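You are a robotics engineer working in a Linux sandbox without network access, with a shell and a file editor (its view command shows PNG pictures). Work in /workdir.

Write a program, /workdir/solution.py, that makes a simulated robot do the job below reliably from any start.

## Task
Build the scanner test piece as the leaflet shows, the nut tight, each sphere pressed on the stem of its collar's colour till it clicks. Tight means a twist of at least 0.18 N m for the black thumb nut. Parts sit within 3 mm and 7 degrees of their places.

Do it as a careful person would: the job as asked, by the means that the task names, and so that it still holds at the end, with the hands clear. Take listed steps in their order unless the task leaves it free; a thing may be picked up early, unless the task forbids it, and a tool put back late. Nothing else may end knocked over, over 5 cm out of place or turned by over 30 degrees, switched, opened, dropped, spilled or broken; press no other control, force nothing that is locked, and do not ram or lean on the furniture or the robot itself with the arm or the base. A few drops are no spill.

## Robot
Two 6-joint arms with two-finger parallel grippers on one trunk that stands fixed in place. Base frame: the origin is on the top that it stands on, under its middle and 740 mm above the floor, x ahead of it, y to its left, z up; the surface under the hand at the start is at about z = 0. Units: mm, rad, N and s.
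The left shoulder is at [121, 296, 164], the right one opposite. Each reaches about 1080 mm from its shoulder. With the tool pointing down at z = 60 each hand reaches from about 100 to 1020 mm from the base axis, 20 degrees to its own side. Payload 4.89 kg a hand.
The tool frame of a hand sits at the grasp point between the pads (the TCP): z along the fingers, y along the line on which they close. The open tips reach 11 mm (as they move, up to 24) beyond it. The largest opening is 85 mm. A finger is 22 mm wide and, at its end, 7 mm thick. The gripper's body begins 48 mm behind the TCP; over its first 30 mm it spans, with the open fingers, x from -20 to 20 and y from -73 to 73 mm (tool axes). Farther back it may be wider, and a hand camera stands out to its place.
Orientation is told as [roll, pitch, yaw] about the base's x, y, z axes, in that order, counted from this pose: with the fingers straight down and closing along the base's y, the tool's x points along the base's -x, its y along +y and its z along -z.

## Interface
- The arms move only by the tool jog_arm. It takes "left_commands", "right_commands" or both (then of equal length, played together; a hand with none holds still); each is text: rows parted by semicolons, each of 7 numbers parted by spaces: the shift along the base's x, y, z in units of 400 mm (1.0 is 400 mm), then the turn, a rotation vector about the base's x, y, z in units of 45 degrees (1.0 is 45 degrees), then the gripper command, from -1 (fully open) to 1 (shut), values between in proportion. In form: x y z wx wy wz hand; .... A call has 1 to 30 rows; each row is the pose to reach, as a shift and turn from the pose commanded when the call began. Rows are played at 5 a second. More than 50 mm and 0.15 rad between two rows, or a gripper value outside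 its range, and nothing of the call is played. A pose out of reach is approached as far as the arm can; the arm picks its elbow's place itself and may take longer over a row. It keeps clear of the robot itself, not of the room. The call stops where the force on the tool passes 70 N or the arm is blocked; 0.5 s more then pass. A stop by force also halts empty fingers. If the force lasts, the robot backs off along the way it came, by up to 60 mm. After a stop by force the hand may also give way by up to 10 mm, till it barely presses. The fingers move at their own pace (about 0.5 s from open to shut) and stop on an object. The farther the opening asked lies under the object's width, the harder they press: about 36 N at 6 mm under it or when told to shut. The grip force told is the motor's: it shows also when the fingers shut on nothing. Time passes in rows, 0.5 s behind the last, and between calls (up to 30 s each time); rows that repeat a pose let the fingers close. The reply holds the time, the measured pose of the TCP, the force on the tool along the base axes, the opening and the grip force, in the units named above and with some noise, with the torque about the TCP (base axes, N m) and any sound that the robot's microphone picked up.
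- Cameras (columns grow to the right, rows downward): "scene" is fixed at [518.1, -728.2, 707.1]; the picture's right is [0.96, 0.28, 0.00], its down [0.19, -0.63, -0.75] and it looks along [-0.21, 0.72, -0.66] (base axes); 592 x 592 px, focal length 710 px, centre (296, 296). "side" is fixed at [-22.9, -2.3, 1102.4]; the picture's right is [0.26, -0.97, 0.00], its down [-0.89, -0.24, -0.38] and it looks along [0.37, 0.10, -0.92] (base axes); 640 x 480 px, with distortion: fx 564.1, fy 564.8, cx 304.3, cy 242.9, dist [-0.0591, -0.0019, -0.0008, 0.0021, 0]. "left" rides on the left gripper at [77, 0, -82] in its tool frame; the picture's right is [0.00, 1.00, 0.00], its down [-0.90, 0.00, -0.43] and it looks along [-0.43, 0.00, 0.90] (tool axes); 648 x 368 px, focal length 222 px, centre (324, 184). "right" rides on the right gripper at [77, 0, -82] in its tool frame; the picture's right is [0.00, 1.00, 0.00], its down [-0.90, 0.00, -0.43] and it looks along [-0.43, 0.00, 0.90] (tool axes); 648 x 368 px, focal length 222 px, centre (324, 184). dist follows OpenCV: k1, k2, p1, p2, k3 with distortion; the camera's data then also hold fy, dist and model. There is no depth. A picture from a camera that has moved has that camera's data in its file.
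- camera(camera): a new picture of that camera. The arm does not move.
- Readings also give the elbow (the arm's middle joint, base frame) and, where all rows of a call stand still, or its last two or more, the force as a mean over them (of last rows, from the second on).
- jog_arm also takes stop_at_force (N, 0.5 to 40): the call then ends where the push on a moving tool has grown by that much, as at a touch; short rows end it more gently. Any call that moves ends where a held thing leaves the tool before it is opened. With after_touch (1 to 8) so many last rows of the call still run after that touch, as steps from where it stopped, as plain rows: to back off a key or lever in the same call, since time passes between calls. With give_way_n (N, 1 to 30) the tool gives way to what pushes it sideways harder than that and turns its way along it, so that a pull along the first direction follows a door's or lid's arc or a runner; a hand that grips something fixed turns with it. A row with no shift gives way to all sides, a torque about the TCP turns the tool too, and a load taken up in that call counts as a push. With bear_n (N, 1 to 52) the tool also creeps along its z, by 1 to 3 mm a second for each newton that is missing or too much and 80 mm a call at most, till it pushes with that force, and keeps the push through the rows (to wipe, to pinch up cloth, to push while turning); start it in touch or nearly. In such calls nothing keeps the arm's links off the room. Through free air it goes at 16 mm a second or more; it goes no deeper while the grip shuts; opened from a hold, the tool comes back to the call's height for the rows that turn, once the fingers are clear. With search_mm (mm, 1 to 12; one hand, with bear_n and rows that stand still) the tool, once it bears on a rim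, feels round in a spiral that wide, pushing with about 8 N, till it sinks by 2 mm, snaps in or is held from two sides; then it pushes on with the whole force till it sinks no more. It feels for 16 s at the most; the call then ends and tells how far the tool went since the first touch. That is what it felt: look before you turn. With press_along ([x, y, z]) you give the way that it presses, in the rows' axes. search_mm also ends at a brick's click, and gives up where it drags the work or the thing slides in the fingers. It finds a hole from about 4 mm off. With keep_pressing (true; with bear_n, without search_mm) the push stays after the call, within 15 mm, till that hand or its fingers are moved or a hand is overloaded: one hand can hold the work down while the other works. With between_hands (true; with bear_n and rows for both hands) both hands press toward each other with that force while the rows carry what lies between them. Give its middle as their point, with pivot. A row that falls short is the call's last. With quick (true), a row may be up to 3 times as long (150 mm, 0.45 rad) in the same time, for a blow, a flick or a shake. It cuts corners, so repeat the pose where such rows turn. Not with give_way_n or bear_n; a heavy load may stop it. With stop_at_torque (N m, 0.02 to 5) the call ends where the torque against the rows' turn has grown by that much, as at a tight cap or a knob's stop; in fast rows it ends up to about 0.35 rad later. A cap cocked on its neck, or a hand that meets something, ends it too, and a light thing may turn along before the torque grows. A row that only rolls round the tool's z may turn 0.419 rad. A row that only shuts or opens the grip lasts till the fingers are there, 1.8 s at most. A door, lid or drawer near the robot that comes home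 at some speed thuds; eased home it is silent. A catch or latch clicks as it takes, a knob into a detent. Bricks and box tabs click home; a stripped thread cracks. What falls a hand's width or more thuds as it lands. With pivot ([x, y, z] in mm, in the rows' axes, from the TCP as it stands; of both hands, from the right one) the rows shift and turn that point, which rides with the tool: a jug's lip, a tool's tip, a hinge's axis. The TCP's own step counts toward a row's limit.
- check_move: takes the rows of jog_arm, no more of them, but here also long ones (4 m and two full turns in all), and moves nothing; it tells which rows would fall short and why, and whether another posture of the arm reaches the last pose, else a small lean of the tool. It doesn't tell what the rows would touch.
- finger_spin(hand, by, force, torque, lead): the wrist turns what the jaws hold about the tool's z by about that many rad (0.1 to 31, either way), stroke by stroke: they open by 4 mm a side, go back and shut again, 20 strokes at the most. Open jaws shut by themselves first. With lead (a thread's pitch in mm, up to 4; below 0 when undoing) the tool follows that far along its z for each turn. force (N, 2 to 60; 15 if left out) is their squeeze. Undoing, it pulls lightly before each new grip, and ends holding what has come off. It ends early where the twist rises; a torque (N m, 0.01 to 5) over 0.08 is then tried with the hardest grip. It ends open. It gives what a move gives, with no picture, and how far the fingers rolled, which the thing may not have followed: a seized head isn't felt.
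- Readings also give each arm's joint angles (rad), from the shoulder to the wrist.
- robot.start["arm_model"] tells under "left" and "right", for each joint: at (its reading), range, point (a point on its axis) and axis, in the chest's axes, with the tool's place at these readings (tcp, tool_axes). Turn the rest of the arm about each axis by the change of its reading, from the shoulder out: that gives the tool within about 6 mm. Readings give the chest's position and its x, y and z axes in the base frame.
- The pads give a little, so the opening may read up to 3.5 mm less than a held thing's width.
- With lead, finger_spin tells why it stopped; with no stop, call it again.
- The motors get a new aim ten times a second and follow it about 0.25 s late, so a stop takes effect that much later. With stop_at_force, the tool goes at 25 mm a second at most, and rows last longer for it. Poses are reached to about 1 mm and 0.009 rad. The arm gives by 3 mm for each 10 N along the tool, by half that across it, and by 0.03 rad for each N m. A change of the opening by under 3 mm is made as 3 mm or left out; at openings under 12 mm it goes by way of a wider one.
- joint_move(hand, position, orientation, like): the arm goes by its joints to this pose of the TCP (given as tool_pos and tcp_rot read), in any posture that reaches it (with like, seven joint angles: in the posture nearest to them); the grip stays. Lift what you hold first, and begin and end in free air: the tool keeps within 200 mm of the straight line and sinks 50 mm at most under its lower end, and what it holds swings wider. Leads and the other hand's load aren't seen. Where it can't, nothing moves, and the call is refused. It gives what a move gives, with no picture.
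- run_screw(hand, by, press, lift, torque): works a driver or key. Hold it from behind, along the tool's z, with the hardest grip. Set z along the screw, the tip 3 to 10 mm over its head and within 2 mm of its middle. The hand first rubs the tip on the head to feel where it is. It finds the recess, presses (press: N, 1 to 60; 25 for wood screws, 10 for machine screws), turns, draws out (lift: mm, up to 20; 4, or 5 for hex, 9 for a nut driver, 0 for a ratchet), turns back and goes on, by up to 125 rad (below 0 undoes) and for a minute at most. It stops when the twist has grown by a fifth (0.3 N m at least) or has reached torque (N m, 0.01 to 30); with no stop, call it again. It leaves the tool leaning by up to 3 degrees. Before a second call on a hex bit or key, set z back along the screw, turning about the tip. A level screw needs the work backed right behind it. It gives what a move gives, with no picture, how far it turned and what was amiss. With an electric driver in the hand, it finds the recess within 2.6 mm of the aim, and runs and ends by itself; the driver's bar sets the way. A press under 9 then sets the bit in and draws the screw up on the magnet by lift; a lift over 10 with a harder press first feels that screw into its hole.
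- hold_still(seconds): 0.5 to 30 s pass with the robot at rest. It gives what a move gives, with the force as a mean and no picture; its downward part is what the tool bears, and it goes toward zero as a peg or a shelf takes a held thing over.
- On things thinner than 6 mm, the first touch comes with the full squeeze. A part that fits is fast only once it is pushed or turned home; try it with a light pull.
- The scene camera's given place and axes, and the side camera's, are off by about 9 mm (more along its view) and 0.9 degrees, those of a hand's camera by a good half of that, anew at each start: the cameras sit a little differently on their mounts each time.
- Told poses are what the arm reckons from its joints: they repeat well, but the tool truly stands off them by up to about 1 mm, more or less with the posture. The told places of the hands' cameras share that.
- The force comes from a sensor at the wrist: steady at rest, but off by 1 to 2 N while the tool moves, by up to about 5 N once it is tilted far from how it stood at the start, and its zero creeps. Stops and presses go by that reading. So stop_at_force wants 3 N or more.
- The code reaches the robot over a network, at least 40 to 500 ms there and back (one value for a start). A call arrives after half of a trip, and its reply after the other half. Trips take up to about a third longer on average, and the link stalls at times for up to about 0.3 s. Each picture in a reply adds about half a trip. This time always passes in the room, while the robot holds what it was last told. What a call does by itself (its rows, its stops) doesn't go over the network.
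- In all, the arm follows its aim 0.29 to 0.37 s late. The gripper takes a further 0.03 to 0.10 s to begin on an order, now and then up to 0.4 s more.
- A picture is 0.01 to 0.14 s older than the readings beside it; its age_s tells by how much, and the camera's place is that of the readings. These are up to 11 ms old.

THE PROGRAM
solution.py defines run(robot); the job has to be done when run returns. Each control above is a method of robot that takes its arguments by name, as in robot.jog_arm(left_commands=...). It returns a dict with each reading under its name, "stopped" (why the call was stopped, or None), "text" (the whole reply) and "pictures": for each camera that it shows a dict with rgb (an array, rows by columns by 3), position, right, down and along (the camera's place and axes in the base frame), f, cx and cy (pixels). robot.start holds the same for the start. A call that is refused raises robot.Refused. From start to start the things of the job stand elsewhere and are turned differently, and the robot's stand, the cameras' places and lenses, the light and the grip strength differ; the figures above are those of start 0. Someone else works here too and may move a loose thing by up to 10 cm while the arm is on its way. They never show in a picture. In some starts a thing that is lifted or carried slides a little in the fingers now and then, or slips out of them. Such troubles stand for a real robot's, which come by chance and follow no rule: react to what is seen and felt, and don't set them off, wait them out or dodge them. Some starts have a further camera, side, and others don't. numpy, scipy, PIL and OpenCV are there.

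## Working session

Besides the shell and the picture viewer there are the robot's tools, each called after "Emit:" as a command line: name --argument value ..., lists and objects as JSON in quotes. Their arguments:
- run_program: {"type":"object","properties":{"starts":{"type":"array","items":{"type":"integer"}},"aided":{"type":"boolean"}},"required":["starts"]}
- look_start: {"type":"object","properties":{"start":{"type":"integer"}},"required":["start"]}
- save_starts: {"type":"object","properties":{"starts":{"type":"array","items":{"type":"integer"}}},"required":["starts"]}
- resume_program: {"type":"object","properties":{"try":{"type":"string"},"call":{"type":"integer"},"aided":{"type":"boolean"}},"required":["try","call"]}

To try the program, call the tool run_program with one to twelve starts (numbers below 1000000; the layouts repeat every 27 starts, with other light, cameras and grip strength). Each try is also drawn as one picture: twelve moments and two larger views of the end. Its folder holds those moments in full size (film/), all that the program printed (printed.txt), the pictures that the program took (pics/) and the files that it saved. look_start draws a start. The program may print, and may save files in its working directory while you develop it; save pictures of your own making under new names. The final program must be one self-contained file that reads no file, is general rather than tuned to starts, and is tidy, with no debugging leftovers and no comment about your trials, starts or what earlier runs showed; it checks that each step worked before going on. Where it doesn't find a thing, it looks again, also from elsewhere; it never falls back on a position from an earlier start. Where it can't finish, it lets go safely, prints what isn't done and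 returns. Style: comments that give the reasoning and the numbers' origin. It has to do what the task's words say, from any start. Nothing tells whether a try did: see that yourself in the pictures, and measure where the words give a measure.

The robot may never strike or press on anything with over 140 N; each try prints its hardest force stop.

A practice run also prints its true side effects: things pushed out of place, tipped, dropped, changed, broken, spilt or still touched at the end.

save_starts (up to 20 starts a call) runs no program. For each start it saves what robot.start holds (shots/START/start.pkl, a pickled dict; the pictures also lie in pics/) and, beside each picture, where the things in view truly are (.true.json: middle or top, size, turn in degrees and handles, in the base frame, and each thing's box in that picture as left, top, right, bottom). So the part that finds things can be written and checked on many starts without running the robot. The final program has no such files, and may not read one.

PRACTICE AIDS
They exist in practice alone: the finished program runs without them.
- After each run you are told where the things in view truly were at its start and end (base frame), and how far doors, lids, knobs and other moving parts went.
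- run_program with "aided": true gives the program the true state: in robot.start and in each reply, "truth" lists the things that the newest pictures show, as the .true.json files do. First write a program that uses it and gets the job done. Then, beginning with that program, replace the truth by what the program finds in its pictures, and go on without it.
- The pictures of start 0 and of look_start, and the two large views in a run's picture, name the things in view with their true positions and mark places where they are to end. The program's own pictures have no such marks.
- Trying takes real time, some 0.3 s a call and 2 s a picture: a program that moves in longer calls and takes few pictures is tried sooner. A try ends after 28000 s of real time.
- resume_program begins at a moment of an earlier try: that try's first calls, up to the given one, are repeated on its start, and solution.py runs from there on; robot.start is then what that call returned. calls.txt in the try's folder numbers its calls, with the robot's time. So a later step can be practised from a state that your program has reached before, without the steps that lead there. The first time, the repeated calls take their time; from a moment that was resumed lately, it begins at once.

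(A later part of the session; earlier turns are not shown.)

```bash
cd /workdir && wc -l src/*.py && cat src/10_shapes.py src/15_kit.py
```

```text
  262 src/10_shapes.py
   83 src/15_kit.py
  374 src/30_arm.py
  414 src/40_vision.py
  145 src/50_plan.py
  482 src/60_job.py
 1760 total
"""Builds the scanner test piece: step plates, thumb nut, cone, stems, spheres.

The hand cameras are calibrated on the white dots of the base, and every part
is found by fitting its known shape to the edges in several pictures. A planner
with a model of both arms and the room then picks a grip that suits the part's
place as well as its seat; a part that lies too awkwardly for that is first
stood upright on a free spot. Each part is measured again in the fingers just
before it is set in, and looked at once more when the hand has let go.

Units are mm, rad and N. A pose is a 4 x 4 matrix in the robot's base frame.
"""
import contextlib
import functools
import itertools
import re

import cv2
import numpy as np
from scipy.optimize import least_squares
from scipy.spatial.transform import Rotation


class Trouble(Exception):
    """A step did not work; whoever catches this may look and try again."""


class Awkward(Trouble):
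    """A part is held so that it has to be put down and taken anew."""


# ------------------------------------------------------------------- poses

X, Y, Z = np.eye(3)
DOWN = np.diag([-1.0, 1.0, -1.0])   # tool axes at roll, pitch and yaw 0


def turn(vector):
    return Rotation.from_rotvec(np.array(vector, float)).as_matrix()


def turn_vector(matrix):
    return Rotation.from_matrix(matrix).as_rotvec()


def frame(rotation=np.eye(3), place=(0, 0, 0)):
    """One pose, or a stack of them where either argument is a stack."""
    rotation, place = np.asarray(rotation, float), np.asarray(place, float)
    pose = np.zeros(np.broadcast_shapes(rotation.shape[:-2], place.shape[:-1]) + (4, 4))
    pose[..., :3, :3], pose[..., :3, 3], pose[..., 3, 3] = rotation, place, 1
    return pose


def shift(vector):
    return frame(place=vector)


def level(x, y, z=0.0, yaw=0.0):
    return frame(turn(yaw * Z), (x, y, z))


def inverse(pose):
    return np.linalg.inv(pose)


def apply(pose, points):
    return np.asarray(points, float) @ pose[:3, :3].T + pose[:3, 3]


def carried(poses, points):
    """The points at each pose of a stack."""
    return points @ poses[:, :3, :3].transpose(0, 2, 1) + poses[:, None, :3, 3]


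def length(vectors):
    return np.sqrt(np.einsum('...i,...i', vectors, vectors))


def unit(vectors):
    return vectors / np.maximum(length(vectors), 1e-9)[..., None]


def angle(a, b):
    return np.arccos(np.clip(np.sum(unit(a) * unit(b), -1), -1, 1))


def swing(a, b):
    """The shortest turn that takes direction a to direction b."""
    axis = np.cross(a, b)
    if length(axis) < 1e-6:
        axis = np.cross(a, X if abs(a[0]) < 0.9 else Y)
    return turn(unit(axis) * angle(a, b))


def around(count):
    """So many level unit vectors, evenly spread."""
    a = np.arange(count) * 2 * np.pi / count
    return np.c_[np.cos(a), np.sin(a), 0 * a]


def yaw_of(pose):
    return np.arctan2(pose[1, 0], pose[0, 0])


def tilt_of(pose):
    return angle(pose[..., :3, 2], Z)


def along(a, b, step):
    """Points from a to b, at most one step apart."""
    a, b = np.array(a, float), np.array(b, float)
    return np.linspace(a, b, int(np.ceil(length(np.atleast_1d(b - a)) / step)) + 1)


# ------------------------------------------------------------------ shapes
# A thing is a union of convex pieces. A piece tells the signed distance of
# points from it, and the edges that it shows to an eye: points, the edge's
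# direction there, and whether the point lies on the piece's outline.

class Round:
    """A cylinder or cut cone that stands along z."""

    def __init__(self, radius, low, high, colour=None, top_radius=None, at=(0, 0)):
        self.r0, self.r1 = radius, radius if top_radius is None else top_radius
        self.low, self.high, self.colour = low, high, colour
        self.foot = np.array([*at, 0.0])
        self.middle = self.foot + Z * (low + high) / 2
        self.reach = np.hypot(max(self.r0, self.r1), (high - low) / 2)
        self.slope = (self.r0 - self.r1) / (high - low)

    def distance(self, p):
        out = np.hypot(p[:, 0] - self.foot[0], p[:, 1] - self.foot[1])
        side = (out - self.r0 + self.slope * (np.clip(p[:, 2], self.low, self.high) - self.low))
        side /= np.hypot(1, self.slope)
        end = np.maximum(self.low - p[:, 2], p[:, 2] - self.high)
        return (np.hypot(np.maximum(side, 0), np.maximum(end, 0))
                + np.minimum(np.maximum(side, end), 0))

    def skin(self):
        ring = around(12)
        return np.vstack([self.foot + r * ring + z * Z for r, z in
                          along((self.r0, self.low), (self.r1, self.high), 9)])

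    def edges(self, eye):
        eye = eye - self.foot
        points, ways, outline = [], [], []
        for r, z, sign in ((self.r0, self.low, -1), (self.r1, self.high, 1)):
            ring = around(int(np.clip(2.5 * r, 10, 36)))
            rim = r * ring + z * Z
            side_seen = np.sum((eye - rim) * (ring + self.slope * Z), 1) > 0
            end_seen = sign * (eye[2] - z) > 0
            seen = side_seen | end_seen
            points.append(rim[seen])
            ways.append(np.cross(Z, ring[seen]))
            outline.append((side_seen != end_seen)[seen])
        cosine = (self.r0 - self.slope * (eye[2] - self.low)) / max(length(eye[:2]), 1e-6)
        if abs(cosine) < 1:
            for a in np.arctan2(eye[1], eye[0]) + np.arccos(cosine) * np.array([-1, 1]):
                out = np.array([np.cos(a), np.sin(a), 0])
                line = along(self.r0 * out + self.low * Z, self.r1 * out + self.high * Z, 2.2)
                points.append(line[1:-1])
                ways.append(np.tile(unit(line[-1] - line[0]), (len(line) - 2, 1)))
                outline.append(np.ones(len(line) - 2, bool))
        return np.vstack(points) + self.foot, np.vstack(ways), np.concatenate(outline)


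class Ball:
    def __init__(self, radius, height, colour=None):
        self.reach, self.middle, self.colour = radius, height * Z, colour

    def distance(self, p):
        return length(p - self.middle) - self.reach

    def skin(self):
        corners = np.array([c for c in itertools.product((-1, 0, 1), repeat=3) if any(c)])
        return self.middle + self.reach * unit(corners)

    def edges(self, eye):
        way, sine = unit(eye - self.middle), min(self.reach / length(eye - self.middle), 0.99)
        ring = around(40) @ swing(Z, way).T
        rim = self.middle + self.reach * (sine * way + np.sqrt(1 - sine ** 2) * ring)
        return rim, np.cross(way, ring), np.ones(len(rim), bool)


class Block:
    def __init__(self, half_x, half_y, low, high, colour=None, at=(0, 0)):
        self.half = np.array([half_x, half_y, (high - low) / 2])
        self.middle = np.array([*at, (low + high) / 2])
        self.reach, self.colour = length(self.half), colour

    def distance(self, p):
        out = np.abs(p - self.middle) - self.half
        return length(np.maximum(out, 0)) + np.minimum(out.max(1), 0)

    def skin(self):
        corners = np.array([c for c in itertools.product((-1, 0, 1), repeat=3) if any(c)])
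        return self.middle + corners * self.half

    def edges(self, eye):
        eye = eye - self.middle
        points, ways, outline = [np.zeros((0, 3))], [np.zeros((0, 3))], [np.zeros(0, bool)]
        for (i, j, k), a, b in itertools.product(((0, 1, 2), (1, 2, 0), (2, 0, 1)), (-1, 1), (-1, 1)):
            first, second = a * eye[j] > self.half[j], b * eye[k] > self.half[k]
            if first or second:
                count = int(np.clip(self.half[i] / 1.6, 2, 14))
                line = np.empty((count, 3))
                line[:, i] = self.half[i] * ((2 * np.arange(count) + 1) / count - 1)
                line[:, j], line[:, k] = a * self.half[j], b * self.half[k]
                points.append(line)
                ways.append(np.tile(np.eye(3)[i], (count, 1)))
                outline.append(np.full(count, first != second))
        return np.vstack(points) + self.middle, np.vstack(ways), np.concatenate(outline)


class Hole:
    """The rim of a round or square hole in a face that looks up (+1) or down (-1)."""
    colour, reach = None, -np.inf

    def __init__(self, radius, height, facing=1, square=False):
        self.middle, self.facing, out = height * Z, facing, around(16)
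        self.rim, self.ways = radius * out + self.middle, np.cross(Z, out)
        if square:
            out = np.repeat(around(4), 4, 0)
            self.ways = np.cross(Z, out)
            self.rim = radius * (out + np.tile((-0.66, -0.22, 0.22, 0.66), 4)[:, None] * self.ways) + self.middle

    def skin(self):
        return np.zeros((0, 3))

    def edges(self, eye):
        count = 16 if self.facing * unit(eye - self.middle)[2] > 0.3 else 0
        return self.rim[:count], self.ways[:count], np.ones(count, bool)


class Thing:
    """Pieces at a pose; the pose is None while the thing's place is not known."""
    colour = None

    def __init__(self, name, pieces, pose=None):
        self.name, self.pieces, self.pose = name, pieces, pose
        self.skin = np.vstack([piece.skin() for piece in pieces])
        self.middle = (self.skin.min(0) + self.skin.max(0)) / 2
        self.reach = length(self.skin - self.middle).max() + 1

    @property
    def place(self):
        return apply(self.pose, self.middle)

    def local_distance(self, points, horizon=40.0):
        """Signed distance of points in the thing's own frame, up to the horizon."""
        result = np.full(len(points), horizon)
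        for piece in self.pieces:
            near = np.flatnonzero(length(points - piece.middle) < piece.reach + horizon)
            if len(near):
                result[near] = np.minimum(result[near], piece.distance(points[near]))
        return result

    def distance(self, points, horizon=40.0):
        result = np.full(len(points), horizon)
        near = np.flatnonzero(length(points - self.place) < self.reach + horizon)
        if len(near):
            result[near] = self.local_distance(apply(inverse(self.pose), points[near]), horizon)
        return result


# ----------------------------------------------------------------- the kit
# Sizes were measured in calibrated close-ups and by touch. Each part's frame
# has its origin in the middle of its underside, and z up as it is to be built.

OTHER, TABLE, LIGHT, DARK, RED, ORANGE, YELLOW, GREEN, BLUE, HIDDEN = range(10)

BASE_TOP, BOARD_TOP = 23.0, 8.0
DOTS = np.c_[[(-112, 4), (-70, -48), (-66, 62), (-20, 57), (10, 20), (22, 65), (66, 55), (70, -50),
              (108, -6)], np.full(9, BASE_TOP + 0.3)]
POST, PIN = (-35.0, 0.0), (48.0, 0.0)
POST_TOP, STUD_TOP, PIN_TOP, SOCKET_TOP = 53.0, 69.0, 34.0, 40.5
# For each colour: its socket on the base, the stem's length, the sphere's radius.
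COLOURS = {'red': (RED, (105, -55), 54, 12.5), 'yellow': (YELLOW, (-105, -55), 72, 15.0),
           'green': (GREEN, (105, 55), 90, 17.5), 'blue': (BLUE, (-105, 55), 108, 20.0)}
STEM_FOOT, STEM_PIN = 18.2, 7.3
LEAFLET_LEAN = frame(turn(np.radians(30) * Y))


def make_base():
    pieces = [Block(130, 80, 0, BASE_TOP), Block(6, 6, BASE_TOP, POST_TOP, at=POST),
              Round(4, POST_TOP, STUD_TOP, at=POST), Round(6, BASE_TOP, PIN_TOP, at=PIN)]
    return Thing('base', pieces + [Round(10.5, BASE_TOP, SOCKET_TOP, at=at) for _, at, _, _ in COLOURS.values()])


def make_fittings(base_pose):
    """What is coloured on the base: the brass pin and the rings round the sockets."""
    rings = [Round(15, BASE_TOP, BASE_TOP + 6, at=at) for _, at, _, _ in COLOURS.values()]
    return Thing('fittings', make_base().pieces[1:] + rings, base_pose)


def make_board(with_holders):
    pieces = [Block(130, 115, 0, BOARD_TOP)]
    if with_holders:
        pieces += [Round(10, BOARD_TOP, 24, at=(85, y)) for y in (-81, -27, 27, 81)]
        pieces += [Round(14, BOARD_TOP, 11, at=(x, y)) for x in (-80, 5) for y in (-45, 45)]
    return Thing('board', pieces)


def make_leaflet(half_width=210):
    """The leaflet and its prop, as a slab that leans back from the middle of its front edge."""
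    return Thing('leaflet', [Block(85, half_width, 0, 306, at=(85, 0))])


class Part(Thing):
    """A loose part of the test piece.

    seat: its pose on the base; entry: how far above that it meets what takes it;
    width and grip_height: the highest place at which the pads can hold it.
    """

    def __init__(self, name, kind, pieces, colour, seat, entry, width, grip_height):
        super().__init__(name, pieces)
        self.kind, self.colour, self.seat, self.entry = kind, colour, level(*seat), entry
        self.width, self.grip_point = width, grip_height * Z
        self.marked = next((piece for piece in pieces if piece.colour == colour), pieces[0])
        self.seated = self.done = False   # it is on its seat; it is also tight, or has clicked
        self.last_seen = None
        self.shunned = []                 # tool poses that did not work with it


def make_parts():
    """The parts in the leaflet's order; within a step the low ones first, to keep the hand clear."""
    parts = []
    for k, (size, width) in enumerate((('large', 56), ('medium', 44), ('small', 32))):
        z = BASE_TOP + 10 * k
        parts.append(Part(f'{size} step plate', 'plate', [Block(width / 2, width / 2, 0, 10), Hole(6.3, 10, square=True)],
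                          None, (*POST, z), STUD_TOP - z, width, 10))
    parts.append(Part('thumb nut', 'nut', [Round(13.8, 4.5, 17, DARK), Round(7.5, 0, 4.5, DARK), Hole(4.2, 17)],
                      DARK, (*POST, POST_TOP), STUD_TOP - POST_TOP, 28, 17))
    parts.append(Part('cone', 'cone', [Round(19.8, 0, 12, ORANGE), Round(19.8, 12, 44, ORANGE, top_radius=4.4)],
                      ORANGE, (*PIN, BASE_TOP), PIN_TOP - BASE_TOP, 40, 12))
    for name, (colour, at, tall, _) in COLOURS.items():
        pieces = [Round(7.2, STEM_FOOT, tall - STEM_PIN, colour), Round(4.7, 0, STEM_FOOT),
                  Round(2.6, tall - STEM_PIN, tall - 0.5)]
        parts.append(Part(f'{name} stem', 'stem', pieces, colour, (*at, BASE_TOP),
                          SOCKET_TOP - BASE_TOP, 15, tall - 21))
    for name, (colour, at, tall, radius) in COLOURS.items():
        pieces = [Ball(radius, 7.7 + radius), Round(9, 0, 9.5, colour)]
        parts.append(Part(f'{name} sphere', 'sphere', pieces, colour, (*at, BASE_TOP + tall - STEM_PIN),
                          STEM_PIN, 2 * radius, 7.7 + radius))
    return parts
```

```bash
cd /workdir && cat src/30_arm.py
```

```text
# ---------------------------------------------------------------- the arms
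# Both arms are mirror images of one 6-joint arm; lengths are those of
# robot.start["arm_model"]. Joint vectors are stacked, one row for each posture.

UPPER_ARM, FOREARM, WRIST, HAND = 425.0, 392.0, 100.0, 242.0
SHOULDER_OUT, ELBOW_OUT, WRIST_OUT = 138.0, 7.0, 134.0   # sideways from the arm's base axis
ARM_FOOT = np.array([60.0, -420.0, 164.0])
MIRROR = {'right': np.array([1.0, 1.0, 1.0]), 'left': np.array([1.0, -1.0, 1.0])}
# The joints' ranges, narrowed to stay off the stretched elbow and the flat wrist.
JOINT_LOW = np.array([-2.9, -1.6, 0.3, -1.1, 0.35, -3.0])
JOINT_HIGH = np.array([2.9, 1.9, 2.83, 4.7, 2.79, 3.0])
JOINT_WEIGHT = np.array([1.0, 1.0, 0.8, 0.6, 0.6, 0.3])   # how much each one sweeps
# The robot refuses poses that come this near its own body, or the other arm.
OWN_MARGIN, OTHER_MARGIN = 38.0, 18.0
# The trunk as rods (ends, radius): its foot, bracket and leaning mast.
TRUNK = [((0, 0, 0), (0, 0, 40), 56), ((-95, 0, 98), (45, 0, 98), 30),
         ((0, 0, 100), (-215, 0, 850), 22)]
PAD_WIDTH, PAD_THICKNESS, PAD_LENGTH = 22.0, 7.0, 38.0


def tip_reach(gap):
    """How far the fingertips stand beyond the TCP; felt on the table top."""
    return np.interp(gap, [0, 15, 32, 44, 56, 70, 85], [24, 24.4, 23.4, 22.1, 19.8, 16.4, 11.2])


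def pad_corners(gap):
    tip = tip_reach(gap)
    return [np.array(list(itertools.product((-PAD_WIDTH / 2, PAD_WIDTH / 2),
                                            (side * gap / 2, side * (gap / 2 + PAD_THICKNESS)),
                                            (tip, tip - PAD_LENGTH)))) for side in (-1, 1)]


@functools.lru_cache(maxsize=64)
def hand_balls(gap):
    """The hand as balls (x, y, z, radius) in the tool frame; all but the pads have some play."""
    h, tip = gap / 2, tip_reach(gap)
    bars = [  # ends as (y, z), radius, half the width along x
        ((h + 3.5, tip - 3.5), (h + 3.5, tip - 35), 3.5, 11),
        ((h + 9, tip - 11), (h + 10, tip - 33), 5.5, 10),
        ((h + 10, tip - 44), (h + 26, tip - 52), 9.5, 17),
        ((h + 28, tip - 60), (57 + 0.1 * h, -67 - 0.55 * h), 10.5, 16),
        ((h + 9, tip - 50), (14, -72), 9.5, 21)]
    balls = []
    for a, b, radius, half in bars:
        for (y, z), side in itertools.product(along(a, b, 1.5 * radius), (-1, 1)):
            balls += [(x, side * y, z, radius) for x in along(radius - half, half - radius, 1.5 * radius)]
    for side in (-1, 1):
        balls += [(x, side * y, tip, 0) for x in (-11, -4, 4, 11) for y in (h, h + PAD_THICKNESS)]
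        balls += [(x, side * (h + 3.5), z, 0) for x in (-11.5, 11.5) for z in tip - np.array([0, 7])]
        balls += [(0, side * 8, -70, 25), (0, side * 24, -88, 26), (-40, side * 9, -93, 18),
                  (-40, side * 9, -110, 18)]
    balls += [(0, 0, z, 44) for z in (-118, -145, -172, -200)]
    balls += [(80, 0, -95, 24), (52, 0, -110, 14)]   # the camera and its stalk
    return np.array(balls, float)


def links(hand, joints):
    """The tool's poses, and the arm's links as rods (one end, other end, radius)."""
    q = np.atleast_2d(joints)
    cos, sin = np.cos(q[:, 0]), np.sin(q[:, 0])
    out, side = np.c_[cos, sin, 0 * cos], np.c_[-sin, cos, 0 * cos]

    def leaning(by):
        return np.sin(by)[:, None] * out + np.cos(by)[:, None] * Z

    upper, fore = leaning(q[:, 1]), leaning(q[:, 1] + q[:, 2])
    wrist = leaning(q[:, 1] + q[:, 2] - q[:, 3] + np.pi / 2)
    foot = ARM_FOOT + 0 * out
    shoulder = foot + SHOULDER_OUT * side
    elbow = foot + ELBOW_OUT * side + UPPER_ARM * upper
    first = elbow + FOREARM * fore
    second = first + (WRIST_OUT - ELBOW_OUT) * side
    centre = second + WRIST * wrist
    z = np.cos(q[:, 4:5]) * side + np.sin(q[:, 4:5]) * np.cross(side, wrist)
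    x = -np.cos(q[:, 5:6]) * wrist - np.sin(q[:, 5:6]) * np.cross(z, wrist)
    m = MIRROR[hand]
    tool = frame(np.stack([x * m, np.cross(z * m, x * m), z * m], 2), (centre + HAND * z) * m)
    rods = [(foot - 150 * Z, foot + 20 * Z, 62), (shoulder - 100 * side, shoulder + 20 * side, 60),
            (shoulder, shoulder + 400 * upper, 50), (elbow + 20 * side, elbow + 140 * side, 55),
            (elbow, first, 38), (first - 20 * side, first + 120 * side, 40),
            (second - 10 * wrist, centre + 10 * wrist, 40), (centre - 20 * z, centre + 20 * z, 40)]
    return tool, [(a * m, b * m, r) for a, b, r in rods]


def joints_for(hand, poses):
    """Postures for tool poses, elbow up; rows of NaN where there is none."""
    poses, m = np.reshape(poses, (-1, 4, 4)), MIRROR[hand]
    x, z = poses[:, :3, 0] * m, poses[:, :3, 2] * m
    centre = poses[:, :3, 3] * m - HAND * z - ARM_FOOT
    with np.errstate(invalid='ignore', divide='ignore'):
        radius = length(centre[:, :2])
        q1 = np.arctan2(centre[:, 1], centre[:, 0]) - np.arcsin(WRIST_OUT / radius)
        out, side = np.c_[np.cos(q1), np.sin(q1), 0 * q1], np.c_[-np.sin(q1), np.cos(q1), 0 * q1]
        q5 = np.arccos(np.sum(z * side, 1))
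        wrist = np.cross(z, side) / np.sin(q5)[:, None]
        ahead, up = np.sum((centre - WRIST * wrist) * out, 1), (centre - WRIST * wrist)[:, 2]
        q3 = np.arccos((ahead ** 2 + up ** 2 - UPPER_ARM ** 2 - FOREARM ** 2) / (2 * UPPER_ARM * FOREARM))
        q2 = np.arctan2(ahead, up) - np.arctan2(FOREARM * np.sin(q3), UPPER_ARM + FOREARM * np.cos(q3))
        q4 = q2 + q3 + np.pi / 2 - np.arctan2(np.sum(wrist * out, 1), wrist[:, 2])
        q4 = (q4 - JOINT_LOW[3]) % (2 * np.pi) + JOINT_LOW[3]
        q6 = np.arctan2(-np.sum(x * np.cross(z, wrist), 1), -np.sum(x * wrist, 1))
        q = np.c_[q1, q2, q3, q4, q5, q6]
        # Close to the base axis the first joint would have to whirl.
        q[~(np.all((q > JOINT_LOW) & (q < JOINT_HIGH), 1) & (radius > WRIST_OUT + 25))] = np.nan
    return q


def rod_distance(points, a, b, radius):
    """Points (postures, points, 3) from a rod that is fixed or has one place for each posture."""
    a, way = np.reshape(a, (-1, 1, 3)), np.reshape(np.subtract(b, a), (-1, 1, 3))
    offset = points - a
    share = np.clip(np.sum(offset * way, 2) / np.sum(way * way, 2), 0, 1)
    return length(offset - share[..., None] * way) - radius


def rod_balls(rods):
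    """Rods as rows of balls: centres (postures, balls, 3) and radii."""
    centres, radii = [], []
    for a, b, radius in rods:
        a, b = np.atleast_2d(a), np.atleast_2d(b)
        count = int(length(b[0] - a[0]) / (0.7 * radius)) + 2
        centres.append(np.linspace(a, b, count, axis=1))
        radii += [radius] * count
    return np.concatenate(centres, 1), np.array(radii, float)


class Arm:
    """One arm: its readings, the pose last commanded, and the calls that move it."""

    def __init__(self, robot, hand):
        self.robot, self.hand = robot, hand
        self.load = None   # (part, the part's pose in the tool frame) while it holds one
        self.taken_at = None   # the tool's pose when it took that part
        self.mount, self.cast = np.eye(4), np.ones(3)   # its camera: error of the told pose, and tint
        self.zero, self.snaps = np.zeros(3), 0          # the force read in free air; snaps heard
        self.read(robot.start)
        self.aim, self.opening = self.tool.copy(), 85.0

    def read(self, reply):
        def value(name):
            return np.array(reply[f'{self.hand}_{name}'], float)

        self.tool = frame(Rotation.from_euler('xyz', value('tcp_rot')).as_matrix() @ DOWN, value('tool_pos'))
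        self.joints = value('joint angles')[[0, 1, 3, 4, 5, 6]]
        self.force, self.gap = value('contact_force') - self.zero, float(value('finger_gap'))
        self.snaps += bool(re.search('heard:.*(snap|click)', reply.get('text', '')))

    def call(self, control, **arguments):
        try:
            reply = control(**arguments)
        except self.robot.Refused as refusal:
            raise Trouble(f'the robot refused: {refusal}') from refusal
        self.read(reply)
        return reply

    def tare(self):
        self.zero, self.force = self.zero + self.force, np.zeros(3)

    def grips(self, part):
        """Whether the opening is that of the part; the pads give by up to 3.5 mm."""
        return -4.5 < self.gap - part.width < 2.5

    def rods(self):
        """The whole arm as it stands, for the other one to avoid."""
        hand = [((0, 0, -200), (0, 0, -90), 44), ((-45, 0, -100), (80, 0, -95), 26),
                ((0, -52, -70), (0, 52, -70), 32), ((0, -48, -10), (0, 48, -10), 32)]
        tool, rods = links(self.hand, self.joints)
        return rods + [(apply(tool[0], a), apply(tool[0], b), r) for a, b, r in hand]

    def play(self, poses, opening=None, in_air=False, **options):
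        """One jog through the poses. Returns the reply."""
        if opening is not None:
            self.opening = float(np.clip(opening, 0, 85))
        rows = [np.r_[(pose[:3, 3] - self.aim[:3, 3]) / 400,
                      turn_vector(pose[:3, :3] @ self.aim[:3, :3].T) / (np.pi / 4),
                      1 - self.opening / 42.5] for pose in poses]
        text = ';'.join(' '.join(f'{value:.5f}' for value in row) for row in rows)
        reply = self.call(self.robot.jog_arm, **{f'{self.hand}_commands': text}, **options)
        # Rows count from the commanded pose, which is not told. It is the last
        # row's, unless the call ended early or the robot steered by itself.
        if in_air:
            self.tare()
        free = self.yielded(-self.force)
        if reply['stopped'] or 'bear_n' in options or length(free[:3, 3] - poses[-1][:3, 3]) > 3:
            self.aim = free
        else:
            self.aim = blend(poses[-1], free, 0.25)   # the tool scatters about the aim
        return reply

    def yielded(self, force, pose=None):
        """Where a force would push the tool: it gives 0.3 mm/N along itself, half that across."""
        pose = self.tool if pose is None else pose
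        return shift(pose[:3, :3] @ (force @ pose[:3, :3] * (0.15, 0.15, 0.3))) @ pose

    def line(self, pose, step=30.0, rest=0, **options):
        """Straight to the pose, in rows of so many mm, and then still for some rows."""
        count = max(length(pose[:3, 3] - self.aim[:3, 3]) / step,
                    length(turn_vector(pose[:3, :3] @ self.aim[:3, :3].T)) / 0.12)
        count = int(np.clip(np.ceil(count), 1, 30 - rest))
        poses = [blend(self.aim, pose, (k + 1) / count) for k in range(count)]
        return self.play(poses + [pose] * rest, **options)

    def fingers(self, opening):
        return self.play([self.aim] * 4, opening)

    def follow(self, path, opening=None):
        """Along a path of postures, in rows under the limits of 50 mm and 0.15 rad."""
        rows = [self.aim]
        for a, b in zip(path, path[1:]):
            poses = links(self.hand, along(a, b, 0.008))[0]
            for pose, ahead in zip(poses, poses[1:]):
                if (length(ahead[:3, 3] - rows[-1][:3, 3]) > 44
                        or length(turn_vector(ahead[:3, :3] @ rows[-1][:3, :3].T)) > 0.14):
                    rows.append(pose)
            rows += [poses[-1]] * 2   # the arm lags, and would cut the corner
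        rows = rows[1:]
        while rows:
            # 21 rows turn by less than half a turn, which a rotation vector can still tell.
            batch, rows = rows[:21], rows[21:]
            reply = self.play(batch, opening, in_air=True)
            if reply['stopped'] or length(self.tool[:3, 3] - batch[-1][:3, 3]) > 4:
                raise Trouble(f'the {self.hand} arm was held up: {reply["stopped"] or "it fell short"}')


def blend(a, b, share):
    rotation = turn(share * turn_vector(b[:3, :3] @ a[:3, :3].T)) @ a[:3, :3]
    return frame(rotation, a[:3, 3] + share * (b[:3, 3] - a[:3, 3]))


# ---------------------------------------------------------------- the room

CEILING = 700.0        # under the wall shelf, which begins at about 760
LINK_PLAY = 12.0       # the links keep this much more from things than the fingertips
PATH_CLEARANCE = 20.0
HORIZON = 25.0         # greater distances are all the same to the planner


class Room:
    """What is known to stand about, and ways for an arm between it."""

    def __init__(self, arms):
        self.arms, self.things = arms, []
        self.unseen = None                        # a block that stands for parts whose place is not known
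        self.walls = np.array([np.inf, np.inf])   # x of the one ahead, y of the one to the left
        self.random = np.random.default_rng(0)

    def other(self, arm):
        return self.arms['left' if arm.hand == 'right' else 'right']

    def distance(self, points, skip=(), horizon=HORIZON):
        result = np.minimum(points[:, 2], horizon)
        result = np.minimum(result, np.minimum(CEILING - points[:, 2], (self.walls - points[:, :2]).min(1)))
        for thing in (*self.things, self.unseen):
            if thing and thing.pose is not None and thing not in skip:
                result = np.minimum(result, thing.distance(points, horizon))
        return result

    def hand_clearance(self, poses, gap, skip=()):
        balls = hand_balls(gap)
        return self.ball_clearance(carried(poses, balls[:, :3]), balls[:, 3], skip)

    def ball_clearance(self, centres, radii, skip):
        distance = self.distance(centres.reshape(-1, 3), skip, HORIZON + radii.max())
        return np.minimum((distance.reshape(centres.shape[:2]) - radii).min(1), HORIZON)

    def body_slack(self, arm, joints, gap):
        """How much nearer the arm could come to the robot itself before it is refused."""
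        tool, rods = links(arm.hand, joints)
        balls = hand_balls(gap)
        balls = np.vstack([balls[balls[:, 3] > 5], balls[balls[:, 3] == 0]])
        hand = carried(tool, balls[:, :3])
        hand_radii = balls[:, 3] * 0.9   # without the play
        wrist, wrist_radii = rod_balls(rods[5:])
        upper, upper_radii = rod_balls(rods[2:5])
        slack = np.full(len(tool), np.inf)
        for centres, radii, own in ((hand, hand_radii, rods[:3]), (wrist, wrist_radii, rods[:3]),
                                    (upper, upper_radii, [])):
            for others, margin in ((own + TRUNK, OWN_MARGIN), (self.other(arm).rods(), OTHER_MARGIN)):
                for rod in others:
                    slack = np.minimum(slack, (rod_distance(centres, *rod) - radii).min(1) - margin)
        return np.minimum(slack, (rod_distance(hand, *rods[4]) - hand_radii).min(1) - 15)

    def clearance(self, arm, joints, gap, skip=(), load=None, slack=0.0):
        """For each posture, the least distance to the room; -inf where the robot is in its own way."""
        joints = np.atleast_2d(joints)
        result = np.full(len(joints), -np.inf)
        good = np.flatnonzero(~np.isnan(joints[:, 0]))
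        if len(good):
            good = good[self.body_slack(arm, joints[good], gap) > slack]
        if len(good):
            tool, rods = links(arm.hand, joints[good])
            centres, radii = rod_balls(rods[2:])
            if load:
                skip = (*skip, load[0])
            result[good] = np.minimum(self.hand_clearance(tool, gap, skip),
                                      self.ball_clearance(centres, radii + LINK_PLAY, skip))
            if load:
                skin = carried(tool @ load[1], load[0].skin)
                result[good] = np.minimum(result[good], self.ball_clearance(skin, 0 * skin[0, :, 0], skip))
        return result

    def path(self, arm, goal, gap):
        """Postures from where the arm is to the goal, straight between them in joint space."""
        start = joints_for(arm.hand, arm.aim)[0]
        ends = np.array([arm.joints if np.isnan(start[0]) else start, goal])
        end_poses = links(arm.hand, ends)[0]
        slack = min(self.body_slack(arm, ends, gap).min(), 0) - 1.5

        def room_at(joints, skip):
            return self.clearance(arm, joints, gap, skip, arm.load, slack)

        # A hand that is already down among the unseen things can only heed the known ones.
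        skip = () if room_at(ends, ()).min() > 0 else (self.unseen,)
        end_room = np.minimum(room_at(ends, skip), PATH_CLEARANCE)

        def free(a, b):
            q = along(a * JOINT_WEIGHT, b * JOINT_WEIGHT, 0.02) / JOINT_WEIGHT
            tool = links(arm.hand, q)[0]
            # The ends may lie close to things; the clearance has to grow away from them.
            away = length(tool[:, None, :3, 3] - end_poses[:, :3, 3])
            need = np.minimum((end_room - 0.5 + 0.12 * away).min(1), PATH_CLEARANCE)
            if np.isnan(joints_for(arm.hand, tool[1:])).any():
                return False
            return all(np.all(room_at(q[rows], skip) >= need[rows]) for rows in (slice(None, None, 4), slice(None)))

        if free(*ends):
            return list(ends)
        for rise in (40, 90, 150, 220):
            over = joints_for(arm.hand, shift(rise * Z) @ end_poses)
            way = [ends[0], *over[~np.isnan(over[:, 0])], ends[1]]
            if all(free(a, b) for a, b in zip(way, way[1:])):
                return shortened(way, free)
        return shortened(self.explore(ends, free), free)

    def explore(self, ends, free):
        """Grows a tree of postures from each end till the two meet."""
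        trees = [[[end]] for end in ends]   # each node is the way from its root
        low = np.maximum(ends.min(0) - 0.8, JOINT_LOW)
        high = np.minimum(ends.max(0) + 0.8, JOINT_HIGH)

        def nearest(tree, q):
            return min(tree, key=lambda way: length((way[-1] - q) * JOINT_WEIGHT))

        for attempt in range(700):
            grown, waiting = trees[attempt % 2], trees[1 - attempt % 2]
            q = self.random.uniform(low, high)
            way = nearest(grown, q)
            q = way[-1] + (q - way[-1]) * min(1, 0.45 / length((q - way[-1]) * JOINT_WEIGHT))
            if free(way[-1], q):
                grown.append(way + [q])
                rest = nearest(waiting, q)
                if free(q, rest[-1]):
                    return (grown[-1] + rest[::-1])[::-1 if attempt % 2 else 1]
        raise Trouble('no clear way for the arm')

    def go(self, arm, pose, opening=None):
        """Takes the tool to a pose in free air. The fingers travel at the narrower of their two openings."""
        goal = joints_for(arm.hand, pose)[0]
        if self.clearance(arm, goal, min(arm.gap, opening or 85), (self.unseen,), slack=-5)[0] < -5:
            raise Trouble('a pose is out of reach, or too near something')
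        if opening is not None and opening < arm.opening:
            arm.follow(self.path(arm, goal, opening), opening)
        else:
            arm.follow(self.path(arm, goal, arm.gap))
            if opening is not None and opening > arm.opening:
                arm.fingers(opening)


def shortened(way, free):
    result, at = [way[0]], 0
    while at < len(way) - 1:
        at = next(k for k in range(len(way) - 1, at, -1) if k == at + 1 or free(way[at], way[k]))
        result.append(way[at])
    return result
```

```bash
cd /workdir && cat src/50_plan.py
```

```text
# ------------------------------------------------------------------- grips

APPROACH = 45.0      # the fingers come and go along their own line from this far
LIFT = 35.0          # clears a stem's holder, and what else is low
HOVER = 10.0         # a held part is measured this far over what takes it
LEAST_ROOM = 0.8     # for the fingertips; a light touch of the table does no harm


def holds(part, most_pitch):
    """Ways to hold a part, as its poses in the tool frame, and what each one risks.

    The fingers always close across the part's axis, so that they square it up.
    They may be pitched about that line, and touch it with any spot of the pads.
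    """
    poses, risks = [], []
    for pitch, across, depth in itertools.product(np.radians(range(-most_pitch, most_pitch + 1, 15)),
                                                  (0, -3, 3, -5, 5, -7, 7), (3.5, 5, 6.5, 8, 10, 14)):
        held = frame(turn(pitch * Y) @ DOWN, (across, 0, tip_reach(part.width) - depth)) @ shift(-part.grip_point)
        margin = min(depth, PAD_WIDTH / 2 - abs(across))   # from the pad's nearest edge
        risk = 14 / margin + 0.03 * abs(across) + abs(pitch) * (0.3 if part.kind == 'sphere' else 3)
        if part.kind == 'sphere':
            # Seen from too nearly above, the ball hides its collar.
            risk += 6 * max(1.1 - angle(apply(inverse(held), CAMERA[:3, 3]) - part.grip_point, Z), 0)
        poses.append(held)
        risks.append(risk)
    return np.array(poses), np.array(risks)


def spun(part, pose):
    """The turns of the part about its own axis that look the same as this pose."""
    count = 4 if part.kind == 'plate' else 24
    return pose @ frame(turn(np.arange(count)[:, None] * 2 * np.pi / count * Z))


class Stances:
    """Where a hand may stand to hold a part: for each hold, at each of the part's poses."""

    def __init__(self, room, arm, part, poses, held, rise):
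        self.room, self.arm, self.part, self.rise = room, arm, part, rise
        self.tools = poses @ inverse(np.reshape(held, (-1, 1, 4, 4)))
        # A first cost, from what is quick to tell: reach, lean and the room for the pads.
        tools, corners = self.tools.reshape(-1, 4, 4), np.vstack(pad_corners(part.width))
        pads = room.ball_clearance(carried(tools, corners), np.zeros(len(corners)), (part,))
        self.joints = joints_for(arm.hand, tools)
        cost = (0.2 * length((self.joints - arm.joints) * JOINT_WEIGHT)
                + 1.2 * angle(tools[:, :3, 2], -Z) ** 2 + 0.5 * np.maximum(4 - pads, 0))
        for tool in part.shunned:
            cost += 3 * (length(carried(tools, corners) - apply(tool, corners)).max(1) < 12)
        self.cost = np.where(np.isnan(cost) | (pads < LEAST_ROOM), np.inf, cost).reshape(-1, len(poses))

    def best(self, hold=0):
        """The cost, the tool's pose and the opening with which the whole arm has most room."""
        good = np.isfinite(self.cost[hold])
        tools, cost, width = self.tools[hold, good], self.cost[hold, good], self.part.width
        result = np.inf, None, None

        def room_at(poses, gap):
            return self.room.clearance(self.arm, joints_for(self.arm.hand, poses), gap, (self.part,))

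        for rise in (0, self.rise, self.rise / 2):
            good = room_at(shift(rise * Z) @ tools, width) > LEAST_ROOM
            tools, cost = tools[good], cost[good]
        for opening, extra in ((width + 14, 0), (width + 7, 1.5)):
            if len(tools) and result[0] > cost.min() + extra:
                least = np.min([room_at(tools @ shift(-back * Z), opening) for back in (0, APPROACH / 2, APPROACH)], 0)
                # Raised off the support, what is left is the room to the neighbours.
                aside = self.room.hand_clearance(shift(6 * Z) @ tools, opening, (self.part,))
                total = np.where(least > LEAST_ROOM, cost + extra + 0.7 * np.maximum(6.5 - aside, 0), np.inf)
                if total.min() < result[0]:
                    result = total.min(), tools[np.argmin(total)], opening
        return result


def choose_hold(room, arm, part, goal):
    """The best way to take a part that also lets the hand set it at the goal, if there is one.

    Returns the cost, the part's pose in the tool frame, the tool's pose and the opening.
    """
    held, risks = holds(part, 180 if goal is None else 90)
    ends = [Stances(room, arm, part, spun(part, pose), held, rise) for pose, rise in
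            ((part.pose, LIFT), (goal, part.entry + HOVER)) if pose is not None]
    bounds = risks + sum(end.cost.min(1) for end in ends)
    best = np.inf, None, None, None
    for hold in np.argsort(bounds):
        if bounds[hold] >= best[0] - 0.2:
            break
        cost, tool, opening = ends[0].best(hold)
        if np.isfinite(cost):
            cost += risks[hold] + sum(end.best(hold)[0] for end in ends[1:])
            if cost < best[0]:
                best = cost, held[hold], tool, opening
    note('hold', part.name, arm.hand, goal is not None, best[0], best[1] is not None and describe(part, *best[1:]))  #dev
    return best


def free_spots(room, part):
    """Level spots on the table or a board with room for the part, the handiest first."""
    spots = np.vstack([flat_grid(np.arange(220, 480, 20), np.arange(-520, 521, 20), floor).reshape(-1, 3)
                       for floor in (0.0, BOARD_TOP)])
    disc = np.vstack([share * (part.reach + 8) * around(12) for share in (0, 0.5, 1)])

    def distances(offsets):
        return room.distance((spots[:, None] + offsets).reshape(-1, 3), (part,), 60.0).reshape(len(spots), -1)

    flat = (distances(disc - Z).max(1) < 0) & (distances(disc + 2 * Z).min(1) > 1.5)
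    headroom = distances(disc + 25 * Z).min(1) + distances(2 * disc + 60 * Z).min(1)
    cost = length((spots - (360, 0, 0)) / (60, 200, 100)) - headroom / 10
    return spots[flat][np.argsort(cost[flat])]


def aligned(part, pose, seat):
    """The seat, turned about the part's axis so that the part at this pose has to turn least."""
    local = inverse(seat) @ pose
    yaw = yaw_of(swing(local[:3, 2], Z) @ local[:3, :3])
    return seat @ level(0, 0, 0, np.round(yaw / (np.pi / 2)) * np.pi / 2 if part.kind == 'plate' else yaw)


def pointing(target, back):
    """Tool poses that point at a target from so far back, from above and aslant, at any roll."""
    leans = [np.eye(3)] + [turn(np.radians(tilt) * axis) for tilt in (22, 44) for axis in around(8)]
    rotations = np.array([lean @ turn(roll * np.pi / 6 * Z) @ DOWN for lean in leans for roll in range(12)])
    return frame(rotations, target - back * rotations[:, :, 2])


def lookouts(room, arm, target, back, earlier=(), axis=None, skip=()):
    """Poses from which the hand's camera sees the target, the best first.

    A good one is near, close to the arm's posture, off the earlier lines of
    sight, and side-on to the given axis.
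    """
    poses = np.vstack([pointing(target, back + more) for more in (0, 60, 140)])
    joints, eyes = joints_for(arm.hand, poses), (poses @ CAMERA)[:, :3, 3]
    cost = (0.8 * length((joints - arm.joints) * JOINT_WEIGHT) + length(eyes - target) / 60
            + 2 * np.maximum(angle(eyes - target, Z) - 0.8, 0))
    for view in earlier:
        cost += 4 * np.maximum(0.8 - angle(eyes - target, view.place - target), 0)
    if axis is not None:
        cost += 2 * (unit(eyes - target) @ axis) ** 2
    order = np.argsort(cost)[:np.isfinite(cost).sum()]
    for batch in np.array_split(order, len(order) // 16 + 1):
        for k in batch[room.clearance(arm, joints[batch], arm.gap, load=arm.load) > 15]:
            if room.distance(along(target, eyes[k], 6)[3:], (*skip, room.unseen)).min() > 4:
                yield poses[k]
```

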